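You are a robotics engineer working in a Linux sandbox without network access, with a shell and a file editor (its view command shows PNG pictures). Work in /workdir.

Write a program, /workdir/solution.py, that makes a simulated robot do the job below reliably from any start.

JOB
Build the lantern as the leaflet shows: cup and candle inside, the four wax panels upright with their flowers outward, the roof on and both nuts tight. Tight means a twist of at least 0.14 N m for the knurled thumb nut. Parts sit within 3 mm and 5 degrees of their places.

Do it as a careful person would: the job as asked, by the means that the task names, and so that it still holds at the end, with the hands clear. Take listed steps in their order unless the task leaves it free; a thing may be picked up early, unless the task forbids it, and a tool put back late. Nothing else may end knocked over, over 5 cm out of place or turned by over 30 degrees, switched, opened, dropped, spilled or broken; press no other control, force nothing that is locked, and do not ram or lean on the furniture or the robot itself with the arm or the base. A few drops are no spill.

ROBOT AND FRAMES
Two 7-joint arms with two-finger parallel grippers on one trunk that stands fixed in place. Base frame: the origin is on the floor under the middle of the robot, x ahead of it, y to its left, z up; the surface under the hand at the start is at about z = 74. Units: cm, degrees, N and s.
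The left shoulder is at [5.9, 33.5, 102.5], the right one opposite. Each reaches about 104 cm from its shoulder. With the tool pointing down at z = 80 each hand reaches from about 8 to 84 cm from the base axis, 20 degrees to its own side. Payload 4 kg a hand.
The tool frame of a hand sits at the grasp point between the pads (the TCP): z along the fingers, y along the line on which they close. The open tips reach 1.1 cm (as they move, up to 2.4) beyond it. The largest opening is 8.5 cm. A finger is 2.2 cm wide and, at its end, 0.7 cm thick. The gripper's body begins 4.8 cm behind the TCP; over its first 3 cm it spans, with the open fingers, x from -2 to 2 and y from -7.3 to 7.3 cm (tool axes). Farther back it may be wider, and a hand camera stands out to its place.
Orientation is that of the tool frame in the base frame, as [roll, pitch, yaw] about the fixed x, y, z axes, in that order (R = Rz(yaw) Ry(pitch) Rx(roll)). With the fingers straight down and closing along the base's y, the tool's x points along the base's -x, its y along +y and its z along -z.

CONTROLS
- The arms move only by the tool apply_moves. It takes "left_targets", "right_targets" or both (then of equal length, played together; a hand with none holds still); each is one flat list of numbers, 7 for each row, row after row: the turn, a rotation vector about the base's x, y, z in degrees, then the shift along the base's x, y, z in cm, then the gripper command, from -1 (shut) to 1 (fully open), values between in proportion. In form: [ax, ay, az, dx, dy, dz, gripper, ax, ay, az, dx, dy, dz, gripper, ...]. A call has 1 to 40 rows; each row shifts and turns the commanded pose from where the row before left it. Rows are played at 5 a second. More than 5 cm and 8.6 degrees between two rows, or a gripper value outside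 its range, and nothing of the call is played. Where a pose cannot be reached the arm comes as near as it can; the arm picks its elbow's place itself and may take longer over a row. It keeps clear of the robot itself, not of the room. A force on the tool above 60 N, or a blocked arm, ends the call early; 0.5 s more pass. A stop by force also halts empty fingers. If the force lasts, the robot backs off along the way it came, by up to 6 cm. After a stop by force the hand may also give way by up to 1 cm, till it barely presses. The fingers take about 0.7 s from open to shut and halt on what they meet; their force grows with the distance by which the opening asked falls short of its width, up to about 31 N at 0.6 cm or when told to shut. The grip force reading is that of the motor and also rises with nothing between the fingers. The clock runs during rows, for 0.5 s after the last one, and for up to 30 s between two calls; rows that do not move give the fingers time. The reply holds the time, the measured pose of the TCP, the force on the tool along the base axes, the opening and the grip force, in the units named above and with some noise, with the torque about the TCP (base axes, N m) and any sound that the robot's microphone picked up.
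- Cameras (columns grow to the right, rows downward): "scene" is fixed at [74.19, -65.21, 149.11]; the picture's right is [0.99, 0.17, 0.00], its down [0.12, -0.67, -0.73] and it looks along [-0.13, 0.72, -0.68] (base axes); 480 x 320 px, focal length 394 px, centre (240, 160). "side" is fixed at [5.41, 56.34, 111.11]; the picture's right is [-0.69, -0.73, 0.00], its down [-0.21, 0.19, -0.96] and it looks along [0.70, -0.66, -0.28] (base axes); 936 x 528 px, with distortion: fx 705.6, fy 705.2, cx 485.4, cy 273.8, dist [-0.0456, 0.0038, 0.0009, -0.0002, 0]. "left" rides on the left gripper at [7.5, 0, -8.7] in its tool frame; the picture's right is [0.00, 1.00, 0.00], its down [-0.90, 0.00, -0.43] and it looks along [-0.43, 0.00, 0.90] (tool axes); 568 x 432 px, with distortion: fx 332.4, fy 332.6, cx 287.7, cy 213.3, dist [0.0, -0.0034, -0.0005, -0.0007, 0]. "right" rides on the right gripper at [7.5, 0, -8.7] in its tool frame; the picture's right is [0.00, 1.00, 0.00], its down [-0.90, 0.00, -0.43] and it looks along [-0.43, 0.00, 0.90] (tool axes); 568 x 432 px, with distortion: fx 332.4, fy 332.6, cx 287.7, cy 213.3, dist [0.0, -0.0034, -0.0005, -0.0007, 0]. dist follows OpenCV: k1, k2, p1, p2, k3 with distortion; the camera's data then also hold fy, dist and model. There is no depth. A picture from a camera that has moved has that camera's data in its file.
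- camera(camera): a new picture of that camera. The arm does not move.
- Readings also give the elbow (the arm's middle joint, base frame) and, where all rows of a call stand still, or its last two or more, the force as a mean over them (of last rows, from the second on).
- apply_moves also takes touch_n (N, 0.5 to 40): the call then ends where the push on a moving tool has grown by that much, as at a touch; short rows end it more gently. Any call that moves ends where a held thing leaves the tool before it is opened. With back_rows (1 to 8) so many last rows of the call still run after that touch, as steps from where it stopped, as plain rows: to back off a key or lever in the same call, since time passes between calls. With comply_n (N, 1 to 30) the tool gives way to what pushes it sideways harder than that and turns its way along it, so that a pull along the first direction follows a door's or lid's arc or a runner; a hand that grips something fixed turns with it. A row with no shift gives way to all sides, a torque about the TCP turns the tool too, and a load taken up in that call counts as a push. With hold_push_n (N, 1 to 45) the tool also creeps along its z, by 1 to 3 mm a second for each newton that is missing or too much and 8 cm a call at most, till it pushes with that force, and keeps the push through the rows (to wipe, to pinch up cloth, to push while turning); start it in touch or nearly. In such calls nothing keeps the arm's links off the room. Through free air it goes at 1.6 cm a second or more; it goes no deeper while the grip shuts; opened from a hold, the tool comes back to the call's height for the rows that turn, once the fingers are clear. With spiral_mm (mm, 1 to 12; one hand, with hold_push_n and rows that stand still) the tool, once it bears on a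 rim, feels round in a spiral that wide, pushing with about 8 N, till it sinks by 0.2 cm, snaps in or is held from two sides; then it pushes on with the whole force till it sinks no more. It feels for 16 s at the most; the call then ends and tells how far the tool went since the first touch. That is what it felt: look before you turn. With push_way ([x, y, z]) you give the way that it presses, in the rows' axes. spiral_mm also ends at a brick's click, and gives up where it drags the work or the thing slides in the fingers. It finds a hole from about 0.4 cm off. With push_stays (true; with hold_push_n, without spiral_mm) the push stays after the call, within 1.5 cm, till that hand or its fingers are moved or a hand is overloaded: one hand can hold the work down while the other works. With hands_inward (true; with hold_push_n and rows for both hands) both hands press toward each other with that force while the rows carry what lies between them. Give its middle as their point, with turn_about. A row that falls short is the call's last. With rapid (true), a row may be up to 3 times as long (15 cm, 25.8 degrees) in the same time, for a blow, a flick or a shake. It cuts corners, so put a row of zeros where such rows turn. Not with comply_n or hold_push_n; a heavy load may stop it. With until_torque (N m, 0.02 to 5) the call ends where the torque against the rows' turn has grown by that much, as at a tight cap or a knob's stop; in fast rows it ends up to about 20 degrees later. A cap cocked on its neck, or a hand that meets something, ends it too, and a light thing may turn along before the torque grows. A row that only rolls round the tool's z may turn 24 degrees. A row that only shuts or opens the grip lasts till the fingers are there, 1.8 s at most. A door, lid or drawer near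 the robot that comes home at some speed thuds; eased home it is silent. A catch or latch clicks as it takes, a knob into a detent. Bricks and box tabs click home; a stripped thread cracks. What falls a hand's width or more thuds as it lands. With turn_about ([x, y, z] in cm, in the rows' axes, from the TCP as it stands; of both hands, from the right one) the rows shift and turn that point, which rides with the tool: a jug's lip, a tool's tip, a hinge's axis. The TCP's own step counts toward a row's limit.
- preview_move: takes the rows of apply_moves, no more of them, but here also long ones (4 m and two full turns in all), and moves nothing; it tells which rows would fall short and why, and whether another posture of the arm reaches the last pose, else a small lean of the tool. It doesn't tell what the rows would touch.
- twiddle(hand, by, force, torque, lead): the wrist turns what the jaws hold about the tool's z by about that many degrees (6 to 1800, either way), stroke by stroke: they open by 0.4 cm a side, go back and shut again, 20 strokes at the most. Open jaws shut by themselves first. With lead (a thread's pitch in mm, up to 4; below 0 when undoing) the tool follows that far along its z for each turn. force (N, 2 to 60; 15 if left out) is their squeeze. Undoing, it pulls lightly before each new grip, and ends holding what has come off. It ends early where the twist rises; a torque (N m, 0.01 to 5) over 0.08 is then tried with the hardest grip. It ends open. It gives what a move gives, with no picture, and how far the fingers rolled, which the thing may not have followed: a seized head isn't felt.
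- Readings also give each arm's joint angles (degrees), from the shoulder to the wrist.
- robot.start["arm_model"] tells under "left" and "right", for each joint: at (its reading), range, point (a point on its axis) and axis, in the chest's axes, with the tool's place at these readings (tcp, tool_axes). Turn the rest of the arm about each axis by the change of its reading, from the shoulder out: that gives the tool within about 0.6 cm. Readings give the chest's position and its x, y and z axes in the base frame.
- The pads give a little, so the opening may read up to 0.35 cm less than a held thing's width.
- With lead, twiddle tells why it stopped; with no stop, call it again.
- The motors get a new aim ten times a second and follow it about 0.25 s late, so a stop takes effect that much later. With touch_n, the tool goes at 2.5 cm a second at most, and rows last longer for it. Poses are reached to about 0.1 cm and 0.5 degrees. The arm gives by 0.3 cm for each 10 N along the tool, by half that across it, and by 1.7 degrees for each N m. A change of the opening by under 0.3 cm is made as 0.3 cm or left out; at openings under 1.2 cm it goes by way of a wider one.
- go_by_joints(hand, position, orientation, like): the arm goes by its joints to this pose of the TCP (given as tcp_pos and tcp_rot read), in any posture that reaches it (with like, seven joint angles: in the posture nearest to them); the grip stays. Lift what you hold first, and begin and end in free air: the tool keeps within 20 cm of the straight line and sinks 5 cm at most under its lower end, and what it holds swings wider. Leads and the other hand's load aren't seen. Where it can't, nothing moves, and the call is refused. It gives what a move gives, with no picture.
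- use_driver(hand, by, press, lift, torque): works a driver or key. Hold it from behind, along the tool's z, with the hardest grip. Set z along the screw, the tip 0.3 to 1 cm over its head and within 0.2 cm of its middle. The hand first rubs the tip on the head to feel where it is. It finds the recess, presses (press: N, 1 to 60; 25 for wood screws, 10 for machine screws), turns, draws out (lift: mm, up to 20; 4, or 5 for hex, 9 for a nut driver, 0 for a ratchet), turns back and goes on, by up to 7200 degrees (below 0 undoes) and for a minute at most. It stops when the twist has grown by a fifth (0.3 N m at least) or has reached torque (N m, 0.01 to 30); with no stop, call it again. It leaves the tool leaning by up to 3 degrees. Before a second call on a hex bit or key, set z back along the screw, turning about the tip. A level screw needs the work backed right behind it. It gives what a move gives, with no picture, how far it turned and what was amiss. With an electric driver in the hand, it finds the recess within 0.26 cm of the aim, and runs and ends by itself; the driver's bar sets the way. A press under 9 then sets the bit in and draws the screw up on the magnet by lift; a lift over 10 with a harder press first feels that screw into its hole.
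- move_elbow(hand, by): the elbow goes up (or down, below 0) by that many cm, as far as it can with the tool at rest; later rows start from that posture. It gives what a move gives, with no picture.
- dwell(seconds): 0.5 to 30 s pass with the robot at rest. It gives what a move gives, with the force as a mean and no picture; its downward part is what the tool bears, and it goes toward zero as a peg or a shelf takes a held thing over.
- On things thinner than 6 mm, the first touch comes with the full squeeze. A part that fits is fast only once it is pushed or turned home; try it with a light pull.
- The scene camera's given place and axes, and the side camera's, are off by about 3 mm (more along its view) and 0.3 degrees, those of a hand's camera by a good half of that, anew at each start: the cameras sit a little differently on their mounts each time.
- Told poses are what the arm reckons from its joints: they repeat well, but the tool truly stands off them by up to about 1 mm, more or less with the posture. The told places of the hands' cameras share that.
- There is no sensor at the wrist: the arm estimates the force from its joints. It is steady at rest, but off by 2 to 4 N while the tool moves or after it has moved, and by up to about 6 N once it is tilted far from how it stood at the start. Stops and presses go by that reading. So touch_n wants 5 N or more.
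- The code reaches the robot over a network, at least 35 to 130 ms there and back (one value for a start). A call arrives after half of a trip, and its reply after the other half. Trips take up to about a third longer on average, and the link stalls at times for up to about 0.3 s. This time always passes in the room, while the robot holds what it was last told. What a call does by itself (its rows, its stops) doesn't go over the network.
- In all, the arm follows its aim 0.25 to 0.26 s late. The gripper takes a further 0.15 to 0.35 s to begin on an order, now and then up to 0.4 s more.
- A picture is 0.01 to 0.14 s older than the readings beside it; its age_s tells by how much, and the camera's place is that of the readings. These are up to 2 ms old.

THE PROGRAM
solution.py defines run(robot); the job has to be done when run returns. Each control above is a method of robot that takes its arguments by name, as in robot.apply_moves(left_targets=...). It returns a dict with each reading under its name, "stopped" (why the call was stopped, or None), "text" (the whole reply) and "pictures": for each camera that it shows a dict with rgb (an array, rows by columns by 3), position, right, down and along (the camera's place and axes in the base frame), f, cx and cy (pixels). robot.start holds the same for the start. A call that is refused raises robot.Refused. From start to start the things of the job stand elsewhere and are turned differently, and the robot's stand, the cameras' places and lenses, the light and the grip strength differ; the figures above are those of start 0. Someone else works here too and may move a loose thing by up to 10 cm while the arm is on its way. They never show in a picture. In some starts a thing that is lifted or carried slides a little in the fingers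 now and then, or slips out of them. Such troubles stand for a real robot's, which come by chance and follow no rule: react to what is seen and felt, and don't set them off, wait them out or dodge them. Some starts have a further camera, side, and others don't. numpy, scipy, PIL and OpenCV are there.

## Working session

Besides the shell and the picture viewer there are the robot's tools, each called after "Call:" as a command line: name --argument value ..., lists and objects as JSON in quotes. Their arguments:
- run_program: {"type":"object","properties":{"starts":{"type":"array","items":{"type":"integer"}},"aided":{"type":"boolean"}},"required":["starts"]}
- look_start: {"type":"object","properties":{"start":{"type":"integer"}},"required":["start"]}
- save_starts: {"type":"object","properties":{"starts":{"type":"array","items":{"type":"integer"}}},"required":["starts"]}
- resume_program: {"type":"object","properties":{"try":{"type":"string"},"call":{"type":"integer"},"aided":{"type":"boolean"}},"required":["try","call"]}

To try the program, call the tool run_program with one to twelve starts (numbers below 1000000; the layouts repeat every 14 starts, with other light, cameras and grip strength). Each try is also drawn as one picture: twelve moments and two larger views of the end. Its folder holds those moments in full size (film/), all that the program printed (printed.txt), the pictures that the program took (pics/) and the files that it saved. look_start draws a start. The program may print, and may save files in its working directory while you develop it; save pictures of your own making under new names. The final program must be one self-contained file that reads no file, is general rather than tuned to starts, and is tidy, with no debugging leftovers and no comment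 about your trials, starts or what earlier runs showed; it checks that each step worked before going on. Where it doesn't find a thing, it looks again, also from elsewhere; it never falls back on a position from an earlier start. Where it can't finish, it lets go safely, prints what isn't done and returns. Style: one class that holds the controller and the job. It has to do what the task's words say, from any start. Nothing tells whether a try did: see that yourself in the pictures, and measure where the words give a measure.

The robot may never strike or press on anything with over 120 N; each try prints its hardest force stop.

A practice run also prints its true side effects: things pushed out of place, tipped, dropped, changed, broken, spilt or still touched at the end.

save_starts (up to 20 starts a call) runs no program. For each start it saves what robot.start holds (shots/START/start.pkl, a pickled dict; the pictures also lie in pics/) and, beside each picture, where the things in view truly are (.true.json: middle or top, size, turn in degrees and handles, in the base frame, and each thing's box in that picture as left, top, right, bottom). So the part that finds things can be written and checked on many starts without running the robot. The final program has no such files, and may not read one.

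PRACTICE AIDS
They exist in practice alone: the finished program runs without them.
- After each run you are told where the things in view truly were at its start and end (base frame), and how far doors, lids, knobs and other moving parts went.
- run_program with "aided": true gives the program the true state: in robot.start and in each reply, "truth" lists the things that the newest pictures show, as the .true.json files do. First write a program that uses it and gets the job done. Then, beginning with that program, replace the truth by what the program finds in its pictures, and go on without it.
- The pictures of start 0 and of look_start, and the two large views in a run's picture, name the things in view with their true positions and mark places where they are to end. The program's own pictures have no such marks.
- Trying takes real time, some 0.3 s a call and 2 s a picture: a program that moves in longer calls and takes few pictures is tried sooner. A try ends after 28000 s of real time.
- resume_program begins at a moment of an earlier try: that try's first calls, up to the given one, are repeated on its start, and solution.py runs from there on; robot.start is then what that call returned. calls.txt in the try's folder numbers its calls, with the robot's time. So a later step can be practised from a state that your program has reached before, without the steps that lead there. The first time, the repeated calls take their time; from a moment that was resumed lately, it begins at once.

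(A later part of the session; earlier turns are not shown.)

```bash
cd /workdir && cat src/a_vision.py | head -420
```

```text
"""Builds the wax panel lantern: cup, candle, four panels, roof and two thumb nuts.

Things are found by matching simple solid models to the pictures of the hand cameras.
Lengths are in cm, angles in degrees and forces in N; a pose is a 4 x 4 matrix.
"""
from itertools import chain, combinations, islice, product
from operator import attrgetter, itemgetter
from types import SimpleNamespace as Record

import cv2
import numpy as np
from numpy.linalg import inv, norm
from scipy.ndimage import binary_opening, gaussian_filter1d, label
from scipy.spatial import ConvexHull
from scipy.spatial.transform import Rotation

# ---------------------------------------------------------------- poses

UP = np.array([0.0, 0.0, 1.0])


def pose(place=(0, 0, 0), turn=(0, 0, 0)):
    """The pose with this origin and this rotation vector."""
    T = np.eye(4)
    T[:3, :3] = Rotation.from_rotvec(turn, degrees=True).as_matrix()
    T[:3, 3] = place
    return T


def put(T, points):
    return np.asarray(points, float) @ T[:3, :3].T + T[:3, 3]


def turn_of(T):
    return Rotation.from_matrix(T[:3, :3]).as_rotvec(degrees=True)


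def bearing(vector):
    return np.degrees(np.arctan2(vector[1], vector[0]))


def toward(angle):
    return np.array([np.cos(np.radians(angle)), np.sin(np.radians(angle)), 0.0])


def wrap(angle):
    return (angle + 180) % 360 - 180


def tilt_of(T):
    """The angle between a pose's z axis and the vertical."""
    return np.degrees(np.arccos(np.clip(T[2, 2], -1, 1)))


def downward(place, heading, lean=0.0):
    """A tool pose with the fingers down, the camera toward heading and the tips leaning that way."""
    return pose(place, heading * UP) @ pose(turn=(180, 0, 0)) @ pose(turn=(0, lean, 0))


# ---------------------------------------------------------------- solid models

TABLE, DARK, BRASS, RED, WAX, WOOD, UNKNOWN = range(7)
COLOURS = np.array([[115, 145, 168], [48, 49, 51], [150, 120, 35], [185, 55, 80],
                    [190, 185, 165], [130, 98, 62], [0, 0, 0]], np.float32)


def circle(radius, x=0.0, y=0.0, count=32):
    angles = np.arange(count) * 2 * np.pi / count
    return np.c_[x + radius * np.cos(angles), y + radius * np.sin(angles)]


def box(x0, x1, y0, y1):
    return np.array([[x0, y0], [x1, y0], [x1, y1], [x0, y1]], float)


def rounded(half_x, half_y, radius):
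    angles = np.radians(np.add.outer([0, 90, 180, 270], [0, 22.5, 45, 67.5, 90])).ravel()
    centres = np.repeat([[1, 1], [-1, 1], [-1, -1], [1, -1]], 5, 0) * [half_x - radius, half_y - radius]
    return centres + radius * np.c_[np.cos(angles), np.sin(angles)]


def at_height(points, z):
    return np.c_[points, np.full(len(points), z)]


def solid(foot, z0, z1, stuff, top=None):
    """A convex prism or frustum, as its face planes and its edges (two ends, two face normals)."""
    low, high = at_height(foot, z0), at_height(foot if top is None else top, z1)
    next_low, next_high = np.roll(low, -1, 0), np.roll(high, -1, 0)
    side = np.cross(next_low - low, high - low)
    side /= norm(side, axis=1)[:, None]
    side *= np.sign(np.sum(side * (low + high - (low + high).mean(0)), 1))[:, None]
    up = np.tile(UP, (len(low), 1))
    planes = np.r_[np.c_[side, np.sum(side * low, 1)], [[0, 0, -1, -z0], [0, 0, 1, z1]]]
    edges = np.concatenate([np.stack([low, next_low, side, -up], 1), np.stack([high, next_high, side, up], 1),
                            np.stack([low, high, side, np.roll(side, 1, 0)], 1)])
    return Record(planes=planes, edges=edges, first=np.array([0]), stuff=np.array([stuff]))


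def joined(*shapes):
    starts = np.cumsum([0] + [len(shape.planes) for shape in shapes])
    return Record(planes=np.concatenate([shape.planes for shape in shapes]),
                  edges=np.concatenate([shape.edges for shape in shapes]),
                  first=np.concatenate([shape.first + start for shape, start in zip(shapes, starts)]),
                  stuff=np.concatenate([shape.stuff for shape in shapes]))


def moved(shape, T):
    normals = shape.planes[:, :3] @ T[:3, :3].T
    edges = shape.edges @ T[:3, :3].T
    edges[:, :2] += T[:3, 3]
    return Record(planes=np.c_[normals, shape.planes[:, 3] + normals @ T[:3, 3]], edges=edges,
                  first=shape.first, stuff=shape.stuff)


def distance(shape, points):
    """A lower bound of each point's distance from the shape."""
    beyond = points @ shape.planes[:, :3].T - shape.planes[:, 3]
    return np.maximum.reduceat(beyond, shape.first, axis=-1).min(-1)


def cast(shape, eye, points):
    """Where the rays from the eye first meet the shape (1 is at the points), and what stuff they meet."""
    slope = (points - eye) @ shape.planes[:, :3].T
    slope[np.abs(slope) < 1e-9] = 1e-9
    way = (shape.planes[:, 3] - shape.planes[:, :3] @ eye) / slope
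    enter = np.maximum.reduceat(np.where(slope < 0, way, -np.inf), shape.first, 1)
    leave = np.minimum.reduceat(np.where(slope > 0, way, np.inf), shape.first, 1)
    enter[(enter > leave) | (enter < 0)] = np.inf
    first = enter.min(1)
    return first, np.where(np.isinf(first), TABLE, shape.stuff[enter.argmin(1)])


# ---------------------------------------------------------------- the kit

TABLE_Z = 74.0
WORK_MIDDLE, WORK_SPAN = (66, 0), 46     # the square in front of the robot in which things are looked for
BASE_TOP, POST_TOP, STUD_TOP = 1.4, 8.7, 10.0
RECESS_FLOOR, CUP_FLOOR, ROOF_PLATE = 0.9, 0.2, 0.3
GROOVE, POST = 4.4, 4.6      # from the frame's middle to a groove, and to the middle of a post
PANEL_HALF, PANEL_HEIGHT = 3.95, 7.2
SLOT_FLOOR, BLOCK_TOP = 0.6, 2.0
NUT_LEAD_IN = 0.4            # how far a nut sinks over its stud before the thread begins
SLOTS = (-7.2, -2.4, 2.4, 7.2)
CORNERS = np.array([[1, 1], [-1, 1], [-1, -1], [1, -1]])
STUDS = POST * CORNERS[::2]
STUD = joined(solid(circle(0.3, count=16), POST_TOP, STUD_TOP - 0.18, BRASS),
              solid(circle(0.3, count=16), STUD_TOP - 0.18, STUD_TOP, BRASS, circle(0.18, count=16)))
WALL = solid(box(-150, 150, 21, 100), 0, 150, UNKNOWN)      # behind the leaflet


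def frame_shape():
    sections = (box(4.0, 5.2, 4.0, 5.2), box(3.6, 4.01, 4.85, 5.2), box(4.85, 5.2, 3.6, 4.01), box(3.6, 4.1, 3.6, 4.1))
    return joined(solid(rounded(5.7, 5.7, 0.4), 0.12, BASE_TOP, DARK),
                  *[solid(section * corner, BASE_TOP, POST_TOP, DARK) for corner in CORNERS for section in sections],
                  *[moved(STUD, pose((x, y, 0))) for x, y in STUDS])


def square_ring(half_x, half_y, count=4):
    corners = CORNERS * [half_x, half_y]
    return np.concatenate([a + (b - a) * k / count for a, b in zip(corners, np.roll(corners, 1, 0))
                           for k in range(count)]).reshape(-1, 2)


def lined_up(x0, x1, y, count):
    return np.c_[np.linspace(x0, x1, count), np.full(count, y)]


# Each kind has a shape, its height, the turn after which it looks the same (0 if round), its radius on the
# table, and probes: points at one height that show a certain colour from every side.
KINDS = {
    'leaflet': Record(
        shape=joined(solid(box(-21, 21, 0, 19.5), 0, 26.5, UNKNOWN, box(-21, 21, 18.5, 19.5)), WALL),
        height=26.5, period=360, radius=21.0,
        probes=[('pale', 0.6, lined_up(-20, 20, 0.7, 15)), ('solid', 6.0, lined_up(-20, 20, 5.5, 9)),
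                ('solid', 0.0, lined_up(-19, 19, 9.0, 9)), ('free', 0.0, lined_up(-20, 20, -1.2, 15)),
                ('free', 0.0, np.array([[-22.5, 1.0], [22.5, 1.0], [-22.5, 4.0], [22.5, 4.0]]))]),
    'frame': Record(
        shape=frame_shape(), height=STUD_TOP, period=180, radius=8.0,
        probes=[('dark', 0.8, np.r_[square_ring(5.0, 5.0), circle(2.0, count=4)]),
                ('dark', 5.0, POST * CORNERS), ('dark', 7.8, POST * CORNERS), ('warm', 9.3, STUDS),
                ('free', 0.0, square_ring(7.0, 7.0))]),
    'block': Record(
        shape=joined(*[solid(box(-4.8, 4.8, y0, y1), 0, BLOCK_TOP, WOOD) for y0, y1 in
                       ((-9.2, -7.5), (-6.9, -2.7), (-2.1, 2.1), (2.7, 6.9), (7.5, 9.2))],
                     solid(box(-4.7, 4.7, -9.0, 9.0), 0, BLOCK_TOP - 0.02, DARK)),
        height=BLOCK_TOP, period=180, radius=10.4,
        probes=[('timber', 1.8, square_ring(4.3, 8.7, 6)),
                ('warm', 1.8, np.concatenate([lined_up(-3, 3, y, 3) for y in (-8.5, -4.8, 0, 4.8, 8.5)])),
                ('free', 0.0, square_ring(5.9, 10.3, 6))]),
    'roof': Record(
        shape=joined(solid(rounded(5.8, 5.8, 0.5), 0, ROOF_PLATE, DARK),
                     solid(circle(3.6), ROOF_PLATE, 1.8, DARK, circle(1.69)), solid(circle(1.69), 1.8, 4.3, DARK),
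                     solid(circle(1.75), 4.3, 4.6, BRASS), solid(circle(1.45), 4.3, 4.601, DARK)),
        height=4.6, period=90, radius=8.0,
        probes=[('dark', 0.2, square_ring(5.1, 5.1)), ('warm', 4.5, circle(1.6, count=12)),
                ('dark', 4.5, circle(0.5, count=4)), ('free', 0.0, square_ring(6.8, 6.8))]),
    'cup': Record(
        shape=solid(circle(2.2), 0, 2.2, BRASS), height=2.2, period=0, radius=2.2,
        probes=[('gold', 1.0, circle(0.9, count=6)), ('warm', 1.8, circle(1.8, count=10)),
                ('free', 0.0, circle(3.4, count=12))]),
    'candle': Record(
        shape=solid(circle(1.8), 0, 4.2, RED), height=5.4, period=0, radius=1.8,
        probes=[('red', 1.0, circle(1.2, count=8)), ('red', 4.0, circle(1.3, count=8)),
                ('free', 0.0, circle(3.2, count=12))]),
    'nut': Record(
        shape=joined(solid(circle(0.62), 0, 0.55, BRASS), solid(circle(1.03), 0.55, 1.55, BRASS),
                     solid(circle(1.03), 1.55, 1.7, BRASS, circle(0.9))),
        height=1.7, period=0, radius=1.05,
        probes=[('gold', 1.2, circle(0.3, count=3)), ('warm', 1.2, circle(0.7, count=6)),
                ('free', 0.0, circle(2.0, count=10)), ('free', 1.2, circle(1.7, count=10))]),
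    'panel': Record(
        shape=moved(solid(rounded(PANEL_HALF, 3.6, 0.08), -0.25, 0.25, WAX), pose((0, 0, 3.6), (90, 0, 0))),
        height=PANEL_HEIGHT, period=180, radius=4.0, tipped=pose(),
        probes=[('pale', 7.0, lined_up(-3.5, 3.5, 0, 8))]),
}


def fallen(kind, tipped, height, radius, probes=()):
    """A kind that lies with its foot toward x; tipping it that way brings the pose `tipped` upright."""
    return Record(shape=moved(KINDS[kind].shape, tipped), height=height, period=360, radius=radius, probes=probes,
                  tipped=tipped)


# A part that has fallen over counts as a kind of its own. The wick tells which way a candle lies.
# A leaning nut rests on its collar and its knurl. An upturned nut shows its bore, and its side mirrors the table.
KINDS['toppled candle'] = fallen('candle', pose((2.1, 0, 1.8), (0, -90, 0)), 3.6, 3.0,
                                 [('timber', 1.8, lined_up(-3.1, -2.5, 0, 4))])
KINDS['toppled panel'] = fallen('panel', pose((3.6, 0, 0.25), (0, -90, 0)) @ pose(turn=90 * UP), 0.5, 5.3,
                                [('pale', 0.5, lined_up(-3.5, 3.5, x, 8)[:, ::-1]) for x in (-3.1, 0, 3.1)]
                                + [('not pale', 0.5, lined_up(-3.5, 3.5, x, 8)[:, ::-1]) for x in (-4.4, 4.4)]
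                                + [('not pale', 0.5, lined_up(-4.7, 4.7, x, 2)[:, ::-1]) for x in (-2.5, 2.5)])
KINDS['toppled nut'] = fallen('nut', pose((0.85, 0, 1.03), (0, -90, 0)), 2.06, 1.3)
KINDS['leaning nut'] = fallen('nut', pose((0.7, 0, 0.48), (0, -51, 0)), 2.25, 1.3)
KINDS['upturned nut'] = Record(
    shape=joined(solid(circle(1.03), 0, 1.0, TABLE), solid(circle(1.04), 1.0, 1.05, BRASS),
                 solid(circle(0.62), 1.0, 1.7, BRASS), solid(circle(0.32), 1.0, 1.701, DARK)),
    height=1.7, period=0, radius=1.05, probes=(), tipped=pose((1.03, 0, 0.85), (0, -90, 0)))
FALLEN = {'candle': ('toppled candle',), 'nut': ('leaning nut', 'toppled nut', 'upturned nut')}
LYING = ('toppled panel', *chain(*FALLEN.values()))

# How a toppled panel may rest: on the table, on the block, sloping from one to the other, or against a neighbour.
RESTS = [pose(z * UP, (0, slope, 0)) for z, slope in ((0, 0), (BLOCK_TOP, 0), (1.3, -20), (4.8, 53))]


def seats(place, quarters):
    return [pose(turn=90 * quarter * UP) @ pose(place) for quarter in quarters]


# How each part is held: its width between the pads, the heights of the finger tips and of the top of the hold
# above its foot, and where. How it is fitted: its seats in the frame, the turns about the vertical that a seat
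# allows, the level in the frame at which it first meets its guide, how far short of its seat it may be let go,
# and how far off its seat it may then seem. A panel's flowers face its -y.
PARTS = {
    'frame': Record(width=1.6, tips=5.7, top=POST_TOP, holds=4.4 * CORNERS, headings=range(0, 360, 90)),
    'cup': Record(width=4.4, tips=0.8, top=2.2, holds=[(0, 0)], headings=range(0, 360, 15),
                  seats=seats((0, 0, RECESS_FLOOR), [0]), turns=(0, 90, 180, 270),
                  entry=BASE_TOP, short=0.28, leeway=0.45),
    'candle': Record(width=3.6, tips=2.4, top=4.2, holds=[(0, 0)], headings=range(0, 360, 15),
                     seats=seats((0, 0, RECESS_FLOOR + CUP_FLOOR), [0]), turns=(0, 90, 180, 270),
                     entry=RECESS_FLOOR + 2.2, short=0.9, leeway=0.55),
    'panel': Record(width=0.5, tips=4.6, top=PANEL_HEIGHT, holds=[(0, 0)], headings=(0, 180),
                    seats=seats((0, -GROOVE, BASE_TOP), range(4)), turns=(0,),
                    entry=POST_TOP, short=1.0, leeway=0.3),
    'roof': Record(width=3.4, tips=2.3, top=4.6, holds=[(0, 0)], headings=range(0, 360, 15),
                   seats=seats((0, 0, POST_TOP), [0]), turns=(0, 180),
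                   entry=STUD_TOP, short=0.3, leeway=0.35),
    'nut': Record(width=2.08, tips=0.5, top=1.6, holds=[(0, 0)], headings=range(0, 360, 15),
                  seats=seats((POST, POST, STUD_TOP - NUT_LEAD_IN), [0, 2]), turns=(0, 90, 180, 270),
                  entry=STUD_TOP, short=0.2, leeway=0.35),
    'toppled candle': Record(width=3.6, tips=0.65, top=3.6, holds=[(-0.2, 0)], headings=(0, 180)),
    'toppled panel': Record(width=2 * PANEL_HALF, tips=0.13, top=0.5, holds=[(-0.5, 0)], headings=(0, 180)),
    'leaning nut': Record(width=2.08, tips=0.2, top=2.0, holds=[(-0.3, 0)], headings=(0, 180)),
    'toppled nut': Record(width=1.9, tips=0.2, top=2.0, holds=[(-0.4, 0)], headings=range(0, 360, 90)),
    'upturned nut': Record(width=2.08, tips=0.2, top=1.2, holds=[(0, 0)], headings=range(0, 360, 30)),
}

# ---------------------------------------------------------------- the hand

CAMERA = pose((7.5, 0, -8.7)) @ pose(turn=(0, -25.48, 0)) @ pose(turn=(0, 0, 90))
FULL_OPENING = 8.5
PAD_LENGTH, PAD_HALF_WIDTH, PAD_THICKNESS, PAD_ROUNDING = 3.75, 1.1, 0.7, 0.35


def tip_reach(opening):
    """How far the finger tips reach beyond the TCP; they advance as the linkage shuts."""
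    return np.sqrt(32.66 - (opening / 2 - 0.5) ** 2) - 3.3


def pads_shape(opening):
    face = rounded(PAD_HALF_WIDTH, PAD_LENGTH / 2, PAD_ROUNDING)
    pad = solid(face, -PAD_THICKNESS / 2, PAD_THICKNESS / 2, DARK)
    y, z = (opening + PAD_THICKNESS) / 2, tip_reach(opening) - PAD_LENGTH / 2
    return joined(*[moved(pad, pose((0, side * y, z), (90, 0, 0))) for side in (-1, 1)])


def links_shape(opening):
    """A generous cover of the finger links behind the pads."""
    y, tip = opening / 2, tip_reach(opening)
    solids = []
    for side in ([1, -1], [1, 1]):
        solids += [solid(box(-0.9, 0.9, y + 0.6, y + 2.2) * side, tip - 3.5, tip - 0.1, UNKNOWN,
                         box(-0.9, 0.9, y + 0.6, y + 1.5) * side),
                   solid(box(-1.5, 1.5, y - 0.05, y + 2.4) * side, tip - 6.5, tip - 3.4, UNKNOWN),
                   solid(box(-2.0, 2.0, min(y + 0.3, 1.0), 7.5) * side, -8.0, tip - 4.4, UNKNOWN,
                         box(-2.0, 2.0, y + 0.3, y + 3.4) * side)]
    return joined(*solids)


def hand_balls(opening):
    """Balls (x, y, z, radius in the tool frame) that cover the gripper, its camera and the wrist."""
    y, tip = opening / 2, tip_reach(opening)
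    balls = [(x, y + 0.4, tip - back, 0.5) for x in (-0.65, 0.65) for back in (0.5, 1.5, 2.5, 3.5)]
    balls += [(0, y + 0.8, tip - back, 0.8) for back in (1.5, 2.8)]
    balls += [(0, y + 1.3, tip - 4.7, 1.5), (0, min(y + 2.4, 5.6), tip - 6.3, 2.0), (0, 2.2, -6.6, 2.1),
              (0, 4.9, -8.3, 2.0), (5.5, 2.5, -17.5, 2.6)]
    balls += [(x, -y, z, radius) for x, y, z, radius in balls]
    balls += [(0, 0, -z, 4.6) for z in (11, 14.5, 18, 22, 26, 30)] + [(7.9, 0, -9.8, 2.2), (5, 0, -11.5, 1.8)]
    return np.array(balls)


# ---------------------------------------------------------------- pictures

def ramp(value, low, high):
    return np.clip((value - low) / (high - low), 0, 1)


def tones(rgb):
    """Lightness, yellowness and redness, in which the stuffs differ whatever the shade."""
    log = np.log(np.maximum(rgb, 0) + 12)
    red, green, blue = np.moveaxis(log, -1, 0)
    return np.stack([log.mean(-1), np.minimum(red + green - 2 * blue, 1.0), np.minimum(2 * (red - green), 1.0)], -1)


TONES = tones(COLOURS)


def balanced(rgb):
    """The picture scaled so that the table, its bluest wide area, has the usual colour."""
    rgb = rgb.astype(np.float32)
    pixels = cv2.blur(rgb, (5, 5))[::4, ::4].reshape(-1, 3)
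    pixels = pixels[pixels[:, 2] > 0.6 * np.percentile(pixels[:, 2], 80)]
    blueness = (pixels[:, 2] - pixels[:, 0]) / (pixels[:, 2] + pixels[:, 0] + 1)
    table = np.median(pixels[blueness >= np.percentile(blueness, 65)], 0)
    return rgb * (COLOURS[TABLE] / np.maximum(table, 1))


def colour_maps(rgb):
    """For each colour name, how well each pixel fits it, from 0 to 1."""
    red, green, blue = np.moveaxis(cv2.GaussianBlur(rgb, (0, 0), 0.6), -1, 0)
    light = (red + green + blue) / COLOURS[TABLE].sum()
    warmth = (red - blue) / (red + blue + 20)
    yellow = (green - blue) / (green + blue + 20)
    free = ramp(light, 0.4, 0.52) * ramp(-warmth, 0.05, 0.1)
    warm, gold, dim = ramp(yellow, 0.06, 0.16), ramp(yellow, 0.24, 0.38), ramp(-light, -0.7, -0.52)
    pale = ramp(light, 0.6, 0.8) * ramp(warmth, -0.08, -0.03) * ramp(-warmth, -0.24, -0.17)
    return {'free': free, 'solid': 1 - free, 'warm': warm, 'pale': pale, 'not pale': 1 - pale, 'gold': gold,
            'timber': np.maximum(warm, pale), 'blue': ramp(-warmth, 0.12, 0.165),
            'dark': dim * ramp(-warmth, -0.2, -0.1) * (1 - free),
            'red': ramp((red - green) / (red + green + 20), 0.15, 0.3) * ramp(-yellow, -0.08, 0.0)}


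def make_view(picture, tool, mount, opening):
    """A hand camera's picture with its pose; mount corrects the camera's nominal place on the tool."""
    rgb = balanced(picture['rgb'])
    return Record(rgb=rgb, tones=tones(rgb), maps=None, screens=[], T=tool @ CAMERA @ mount, tool=tool,
                  opening=opening, focal=np.array([picture['f'], picture.get('fy', picture['f'])]),
                  centre=np.array([picture['cx'], picture['cy']]) - 0.5, lens=picture.get('dist', np.zeros(5)))


def altered(view, **changes):
    return Record(**{**vars(view), 'maps': None, **changes})


def hand_in(view):
    return moved(joined(pads_shape(view.opening), links_shape(view.opening)), view.tool)


def project(view, points):
    local = (points - view.T[:3, 3]) @ view.T[:3, :3]
    depth = np.maximum(local[..., 2], 1e-3)
    x, y = np.clip(local[..., 0] / depth, -3, 3), np.clip(local[..., 1] / depth, -3, 3)
    k1, k2, p1, p2 = view.lens[:4]
    r2 = np.minimum(x * x + y * y, 2)
    scale = 1 + k1 * r2 + k2 * r2 * r2
    return np.stack([x * scale + 2 * p1 * x * y + p2 * (r2 + 2 * x * x),
                     y * scale + 2 * p2 * x * y + p1 * (r2 + 2 * y * y)], -1) * view.focal + view.centre


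def sample(image, pixels):
    """The image's values at a two-dimensional array of pixel places; zero outside."""
    return cv2.remap(image, pixels.astype(np.float32), None, cv2.INTER_LINEAR)


def maps_of(view):
    """The view's colour maps, blanked where the hand or a screening shape hides the table; 'seen' marks the rest."""
    if view.maps is None:
        height, width = view.rgb.shape[:2]
        columns, rows = np.meshgrid(np.arange(2, width, 4), np.arange(2, height, 4))
        rays = np.c_[(np.c_[columns.ravel(), rows.ravel()] - view.centre) / view.focal, np.ones(rows.size)]
        ways = [cast(shape, view.T[:3, 3], put(view.T, rays))[0] for shape in (hand_in(view), *view.screens)]
        clear = np.isinf(ways).all(0).reshape(rows.shape)
        seen = cv2.erode(cv2.resize(clear.astype(np.float32), (width, height)), np.ones((9, 9), np.uint8))
        view.maps = {name: fits * seen for name, fits in colour_maps(view.rgb).items()}
        view.maps['seen'] = seen
    return view.maps


def floor_grid(centre, span, step):
    """A square grid of points on the table."""
    axis = np.arange(-round(span / step), round(span / step) + 1) * step
    return np.stack(np.meshgrid(centre[0] + axis, centre[1] + axis, [TABLE_Z], indexing='ij'), -1)[:, :, 0]


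def evidence(views, colour, points):
    """How well points fit a colour: free space needs one view that sees the table, a solid needs them all."""
    pixels = [project(view, points) for view in views]
    fits = np.array([sample(maps_of(view)[colour], at) for view, at in zip(views, pixels)])
    seen = np.sum([sample(maps_of(view)['seen'], at) for view, at in zip(views, pixels)], 0)
    unseen = np.maximum(1 - seen, 0)
```

```bash
cd /workdir && sed -n 420,629p src/a_vision.py
```

```text
    unseen = np.maximum(1 - seen, 0)
    return (fits.max(0) if colour == 'free' else fits.sum(0) / np.maximum(seen, 1)) + 0.35 * unseen


def likeness(views, kind, T):
    """How well a thing's own colours show where it would be in this pose, from 0 to 1."""
    return min((evidence(views, colour, put(T, at_height(points, z))[None]).mean()
                for colour, z, points in KINDS[kind].probes if colour != 'free'), default=0.0)


def table_outline(views):
    """The lines (x, y, offset) that bound the largest stretch of blue table in the views."""
    grid = floor_grid(WORK_MIDDLE, WORK_SPAN, 0.5)
    blue = cv2.blur(evidence(views, 'blue', grid), (3, 3)) > 0.55
    labels, _ = label(binary_opening(blue, np.ones((5, 5))))
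    return ConvexHull(grid[labels == 1 + np.bincount(labels.ravel())[1:].argmax()][:, :2]).equations


def search(views, kind, centre, span, step=0.4, rest=pose()):
    """The likeliest places around a centre of a kind of thing that rests so, as (score, pose), the best first."""
    probes = [(colour, put(rest, at_height(points, z))) for colour, z, points in KINDS[kind].probes]
    border = int(max(norm(points[:, :2], axis=1).max() for _, points in probes) / step) + 2
    grid = floor_grid(centre, span + border * step, step)
    layers = [evidence(views, colour, grid + points[0, 2] * UP).astype(np.float32) for colour, points in probes]
    size = len(grid) - 2 * border
    best, best_yaw = np.zeros((size, size)), np.zeros((size, size))
    for yaw in np.arange(0, KINDS[kind].period or 1, 3 if kind == 'leaflet' else 5):
        score = 1.0
        for layer, (_, points) in zip(layers, probes):
            cells = np.round(put(pose(turn=yaw * UP), points)[:, :2] / step).astype(int) + border
            score = score * (0.02 + sum(layer[i:i + size, j:j + size] for i, j in cells) / len(cells))
        best_yaw[score > best] = yaw
        best = np.maximum(best, score)
    best = cv2.GaussianBlur(best, (0, 0), 0.7) ** (1 / len(probes))
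    places = grid[border:-border, border:-border]
    found = []
    for _ in range(5):
        cell = np.unravel_index(best.argmax(), best.shape)
        found.append((best[cell], pose(places[cell], best_yaw[cell] * UP) @ rest))
        best[norm(places - places[cell], axis=2) < max(2.0, 0.6 * KINDS[kind].radius)] = 0
    return found


def outline(view, shape, around):
    """Visible points on the shape's edges where two stuffs meet in the picture."""
    eye = view.T[:3, 3]
    start, end, normal_a, normal_b = shape.edges.transpose(1, 0, 2)
    front_a, front_b = np.sum((eye - start) * normal_a, 1) > 0, np.sum((eye - start) * normal_b, 1) > 0
    shown = (front_a != front_b) | (front_a & (np.sum(normal_a * normal_b, 1) < 0.7))
    start, end = start[shown], end[shown]
    lengths = norm(project(view, start) - project(view, end), axis=1)
    counts = np.clip(np.round(lengths / 3), lengths > 0.5, 100).astype(int)
    edge = np.repeat(np.arange(len(counts)), counts)
    share = (np.arange(len(edge)) - np.repeat(np.cumsum(counts) - counts, counts) + 0.5) / counts[edge]
    points = start[edge] + (end - start)[edge] * share[:, None]
    across = np.cross((end - start)[edge], points - eye)
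    across *= (norm(points - eye, axis=1) / norm(across, axis=1) / view.focal[0])[:, None]
    scene = joined(shape, *around)
    pixels = project(view, points)
    keep = np.all((pixels > 5) & (pixels < np.array(view.rgb.shape[1::-1]) - 6), 1)
    keep[keep] = cast(scene, eye, points[keep])[0] > 0.998
    points, across, pixels = points[keep], across[keep], pixels[keep]
    far_a, a, b, far_b = [cast(scene, eye, points + k * across)[1] for k in (-2.5, -0.05, 0.05, 2.5)]
    keep = (a == far_a) & (b == far_b) & (a != b) & (a != UNKNOWN) & (b != UNKNOWN)
    keep &= norm(TONES[a] - TONES[b], axis=1) > 0.6
    normals = project(view, points + across) - pixels
    normals /= norm(normals, axis=1)[:, None]
    return Record(points=points[keep], pixels=pixels[keep], normals=normals[keep],
                  contrast=(TONES[b] - TONES[a])[keep])


def find_edges(view, line, reach):
    """For each outline point the nearest fitting edge in the picture, and whether there is one."""
    if not len(line.points):
        return line.pixels, np.zeros(0, bool)
    pitch = 0.25
    offsets = np.arange(-reach - 3, reach + 3.01, pitch)
    pixels = line.pixels[:, None] + offsets[:, None] * line.normals[:, None]
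    index = np.arange(len(pixels))

    def slope(profiles, direction):
        along = np.einsum('ijk,ik->ij', profiles, direction) / (np.sum(direction ** 2, 1)[:, None] + 1e-6)
        return gaussian_filter1d(along, 0.7 / pitch, axis=1, order=1, mode='nearest') / pitch

    rough = slope(sample(view.tones, pixels), line.contrast)
    peaks = (rough >= np.roll(rough, 1, 1)) & (rough >= np.roll(rough, -1, 1)) & (np.abs(offsets) <= reach)
    strength = rough * peaks * (1 - 0.4 * (offsets / reach) ** 2)
    peak = np.clip(strength.argmax(1), 8, len(offsets) - 9)
    colours = sample(view.rgb, pixels)
    fine = slope(colours, colours[index, peak + 7] - colours[index, peak - 7])
    top = np.where(np.abs(offsets - offsets[peak, None]) <= 1, fine, -np.inf).argmax(1)
    before, at, after = fine[index, top - 1], fine[index, top], fine[index, top + 1]
    shift = offsets[top] + pitch * np.clip(0.5 * (before - after) / np.minimum(before - 2 * at + after, -1e-9), -1, 1)
    return line.pixels + shift[:, None] * line.normals, strength.max(1) > 0.06


def align(trace, slack, reaches):
    """Finds the small motions (shift, turn) that lay outlines on the edges in their pictures.

    trace(*motions) lists (view, outline, locate), where locate(*other_motions) gives the outline's pixels.
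    slack holds, for each motion, the expected sizes of its six components. Returns the motions as poses,
    the share of the outline that lies on edges, and the number of outline points.
    """
    def motions(x):
        return [pose(part[:3], part[3:]) for part in x.reshape(-1, 6)]

    slack = np.maximum(np.ravel(slack), 1e-4)
    x, units, support, count = np.zeros(len(slack)), np.eye(len(slack)), 0.0, 0
    for reach in reaches:
        marks = [(line, locate, *find_edges(view, line, reach)) for view, line, locate in trace(*motions(x))]
        count = sum(len(line.points) for line, *_ in marks)
        if count < 8:
            return motions(x), 0.0, count

        def misses(x):
            tried = motions(x)
            return np.concatenate([np.sum((locate(*tried) - edges) * line.normals, 1)[found]
                                   for line, locate, edges, found in marks])

        miss = misses(x)
        change = np.stack([(misses(x + 1e-3 * unit) - miss) / 1e-3 for unit in units], 1) * slack
        for _ in range(4):
            weighted = change.T / (1 + (miss / (0.25 * reach)) ** 2) / max(0.25 * reach, 0.8) ** 2
            x = x - slack * np.linalg.solve(weighted @ change + units, weighted @ miss + x / slack)
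            miss = misses(x)
        support = np.sum(np.exp(-miss ** 2 / 2)) / count
    return motions(x), support, count


def fit(views, shape, T, slack, around=(), pivot=None, reaches=(12, 6, 3, 2)):
    """Refines a shape's pose. slack is in the axes of pivot (the pose itself if left out)."""
    pivot = T if pivot is None else pivot
    local = inv(pivot) @ T

    def trace(motion):
        for view in views:
            line = outline(view, moved(shape, pivot @ motion @ local), [hand_in(view), *around])
            points = put(inv(pivot @ motion), line.points)
            yield view, line, lambda other, v=view, p=points: project(v, put(pivot @ other, p))

    (motion,), support, count = align(trace, [slack], reaches)
    return Record(T=pivot @ motion @ local, support=support, count=count)


def best_fit(views, shape, starts, slack, around, pivot=None):
    return max((fit(views, shape, T, slack, around, pivot) for T in starts), key=attrgetter('support'))


def fit_posture(views, kind, T, around):
    """Whether a part near this pose stands or how it has fallen, as its kind and its fit."""
    ranked = []
    for posture in (kind, *FALLEN[kind]):
        for yaw in range(0, KINDS[posture].period or 1, 30):
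            match = fit(views, KINDS[posture].shape, T @ pose(turn=yaw * UP), (1, 1, 0, 0, 0, 15), around)
            mark = likeness(views, posture, match.T) if posture != kind else 0
            ranked.append((match.support + max(mark - 0.3, 0), posture, match))
    return max(ranked, key=itemgetter(0))[1:]


def fit_mount(views, shape, T, slack, around=()):
    """How a camera truly sits on its hand, from views of a shape whose own pose has this slack."""
    def trace(mount, motion):
        for view in views:
            line = outline(altered(view, T=view.T @ mount), moved(shape, T @ motion), [hand_in(view), *around])
            points = put(inv(T @ motion), line.points)
            yield view, line, lambda a, b, v=view, p=points: project(v, put(v.T @ inv(a) @ inv(v.T) @ T @ b, p))

    (mount, motion), support, _ = align(trace, [(0.2, 0.2, 0.3, 0.25, 0.25, 0.25), slack], (14, 8, 4, 2, 2))
    return Record(mount=mount, T=T @ motion, support=support)


def panel_slide(view, T):
    """How far a held panel is below this pose. Seen edge-on, it ends at the first step in colour past the pads."""
    corners = put(inv(view.tool) @ T, [(x, 0, PANEL_HEIGHT) for x in (-PANEL_HALF, PANEL_HALF)])
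    x, _, depth = min(corners, key=itemgetter(0))
    depths = tip_reach(view.opening) - np.arange(0.6, 3.3, 0.02)
    strip = np.stack(np.meshgrid(x, np.linspace(-0.15, 0.15, 9), depths), -1)[:, 0]
    profile = tones(sample(view.rgb, project(view, put(view.tool, strip))).mean(0)) * [0.5, 3, 0.5]
    steps = norm(gaussian_filter1d(profile, 4.5, 0, 1, mode='nearest'), axis=1)
    clear = np.flatnonzero(steps > 0.028)
    return depths[clear[0] + steps[clear[0]:clear[0] + 20].argmax()] - depth if len(clear) else 0.0


def flower_share(views, T, side, around):
    """How much of a panel's face (side is -1 or 1 along its y) is coloured, and how many pixels show it."""
    xs, zs = np.meshgrid(np.linspace(-2.8, 2.8, 15), np.linspace(3.6, 6.2, 8))
    points = put(T, np.c_[xs.ravel(), np.full(xs.size, 0.26 * side), zs.ravel()])
    coloured = area = 0.0
    for view in views:
        eye = view.T[:3, 3]
        rays = eye - points
        facing = side * rays @ T[:3, 1] / norm(rays, axis=1)
        pixels = project(view, points)[None]
        shown = (facing > 0.2) & (sample(maps_of(view)['seen'], pixels)[0] > 0.9)
        shown &= cast(joined(*around), eye, points)[0] > 0.99
        weight = shown * 0.15 * facing * (view.focal[0] / norm(rays, axis=1)) ** 2
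        red, green, blue = np.log(sample(view.rgb, pixels)[0] + 12).T
        coloured += weight @ ((red - green > 0.2) | (blue - green > 0.15))
        area += weight.sum()
    return coloured / max(area, 1), area


def spot_contrast(view, points, inner, outer):
    """For each point of a level face, how much the colour within inner differs from the ring at outer."""
    def colours(radius):
        ring = points[:, None] + at_height(circle(radius, count=8), 0)
        return sample(view.rgb, project(view, ring))

    seen = sample(maps_of(view)['seen'], project(view, points)[None])[0] > 0.9
    return seen * norm(colours(inner).mean(1) - np.median(colours(outer), 1), axis=1)
```

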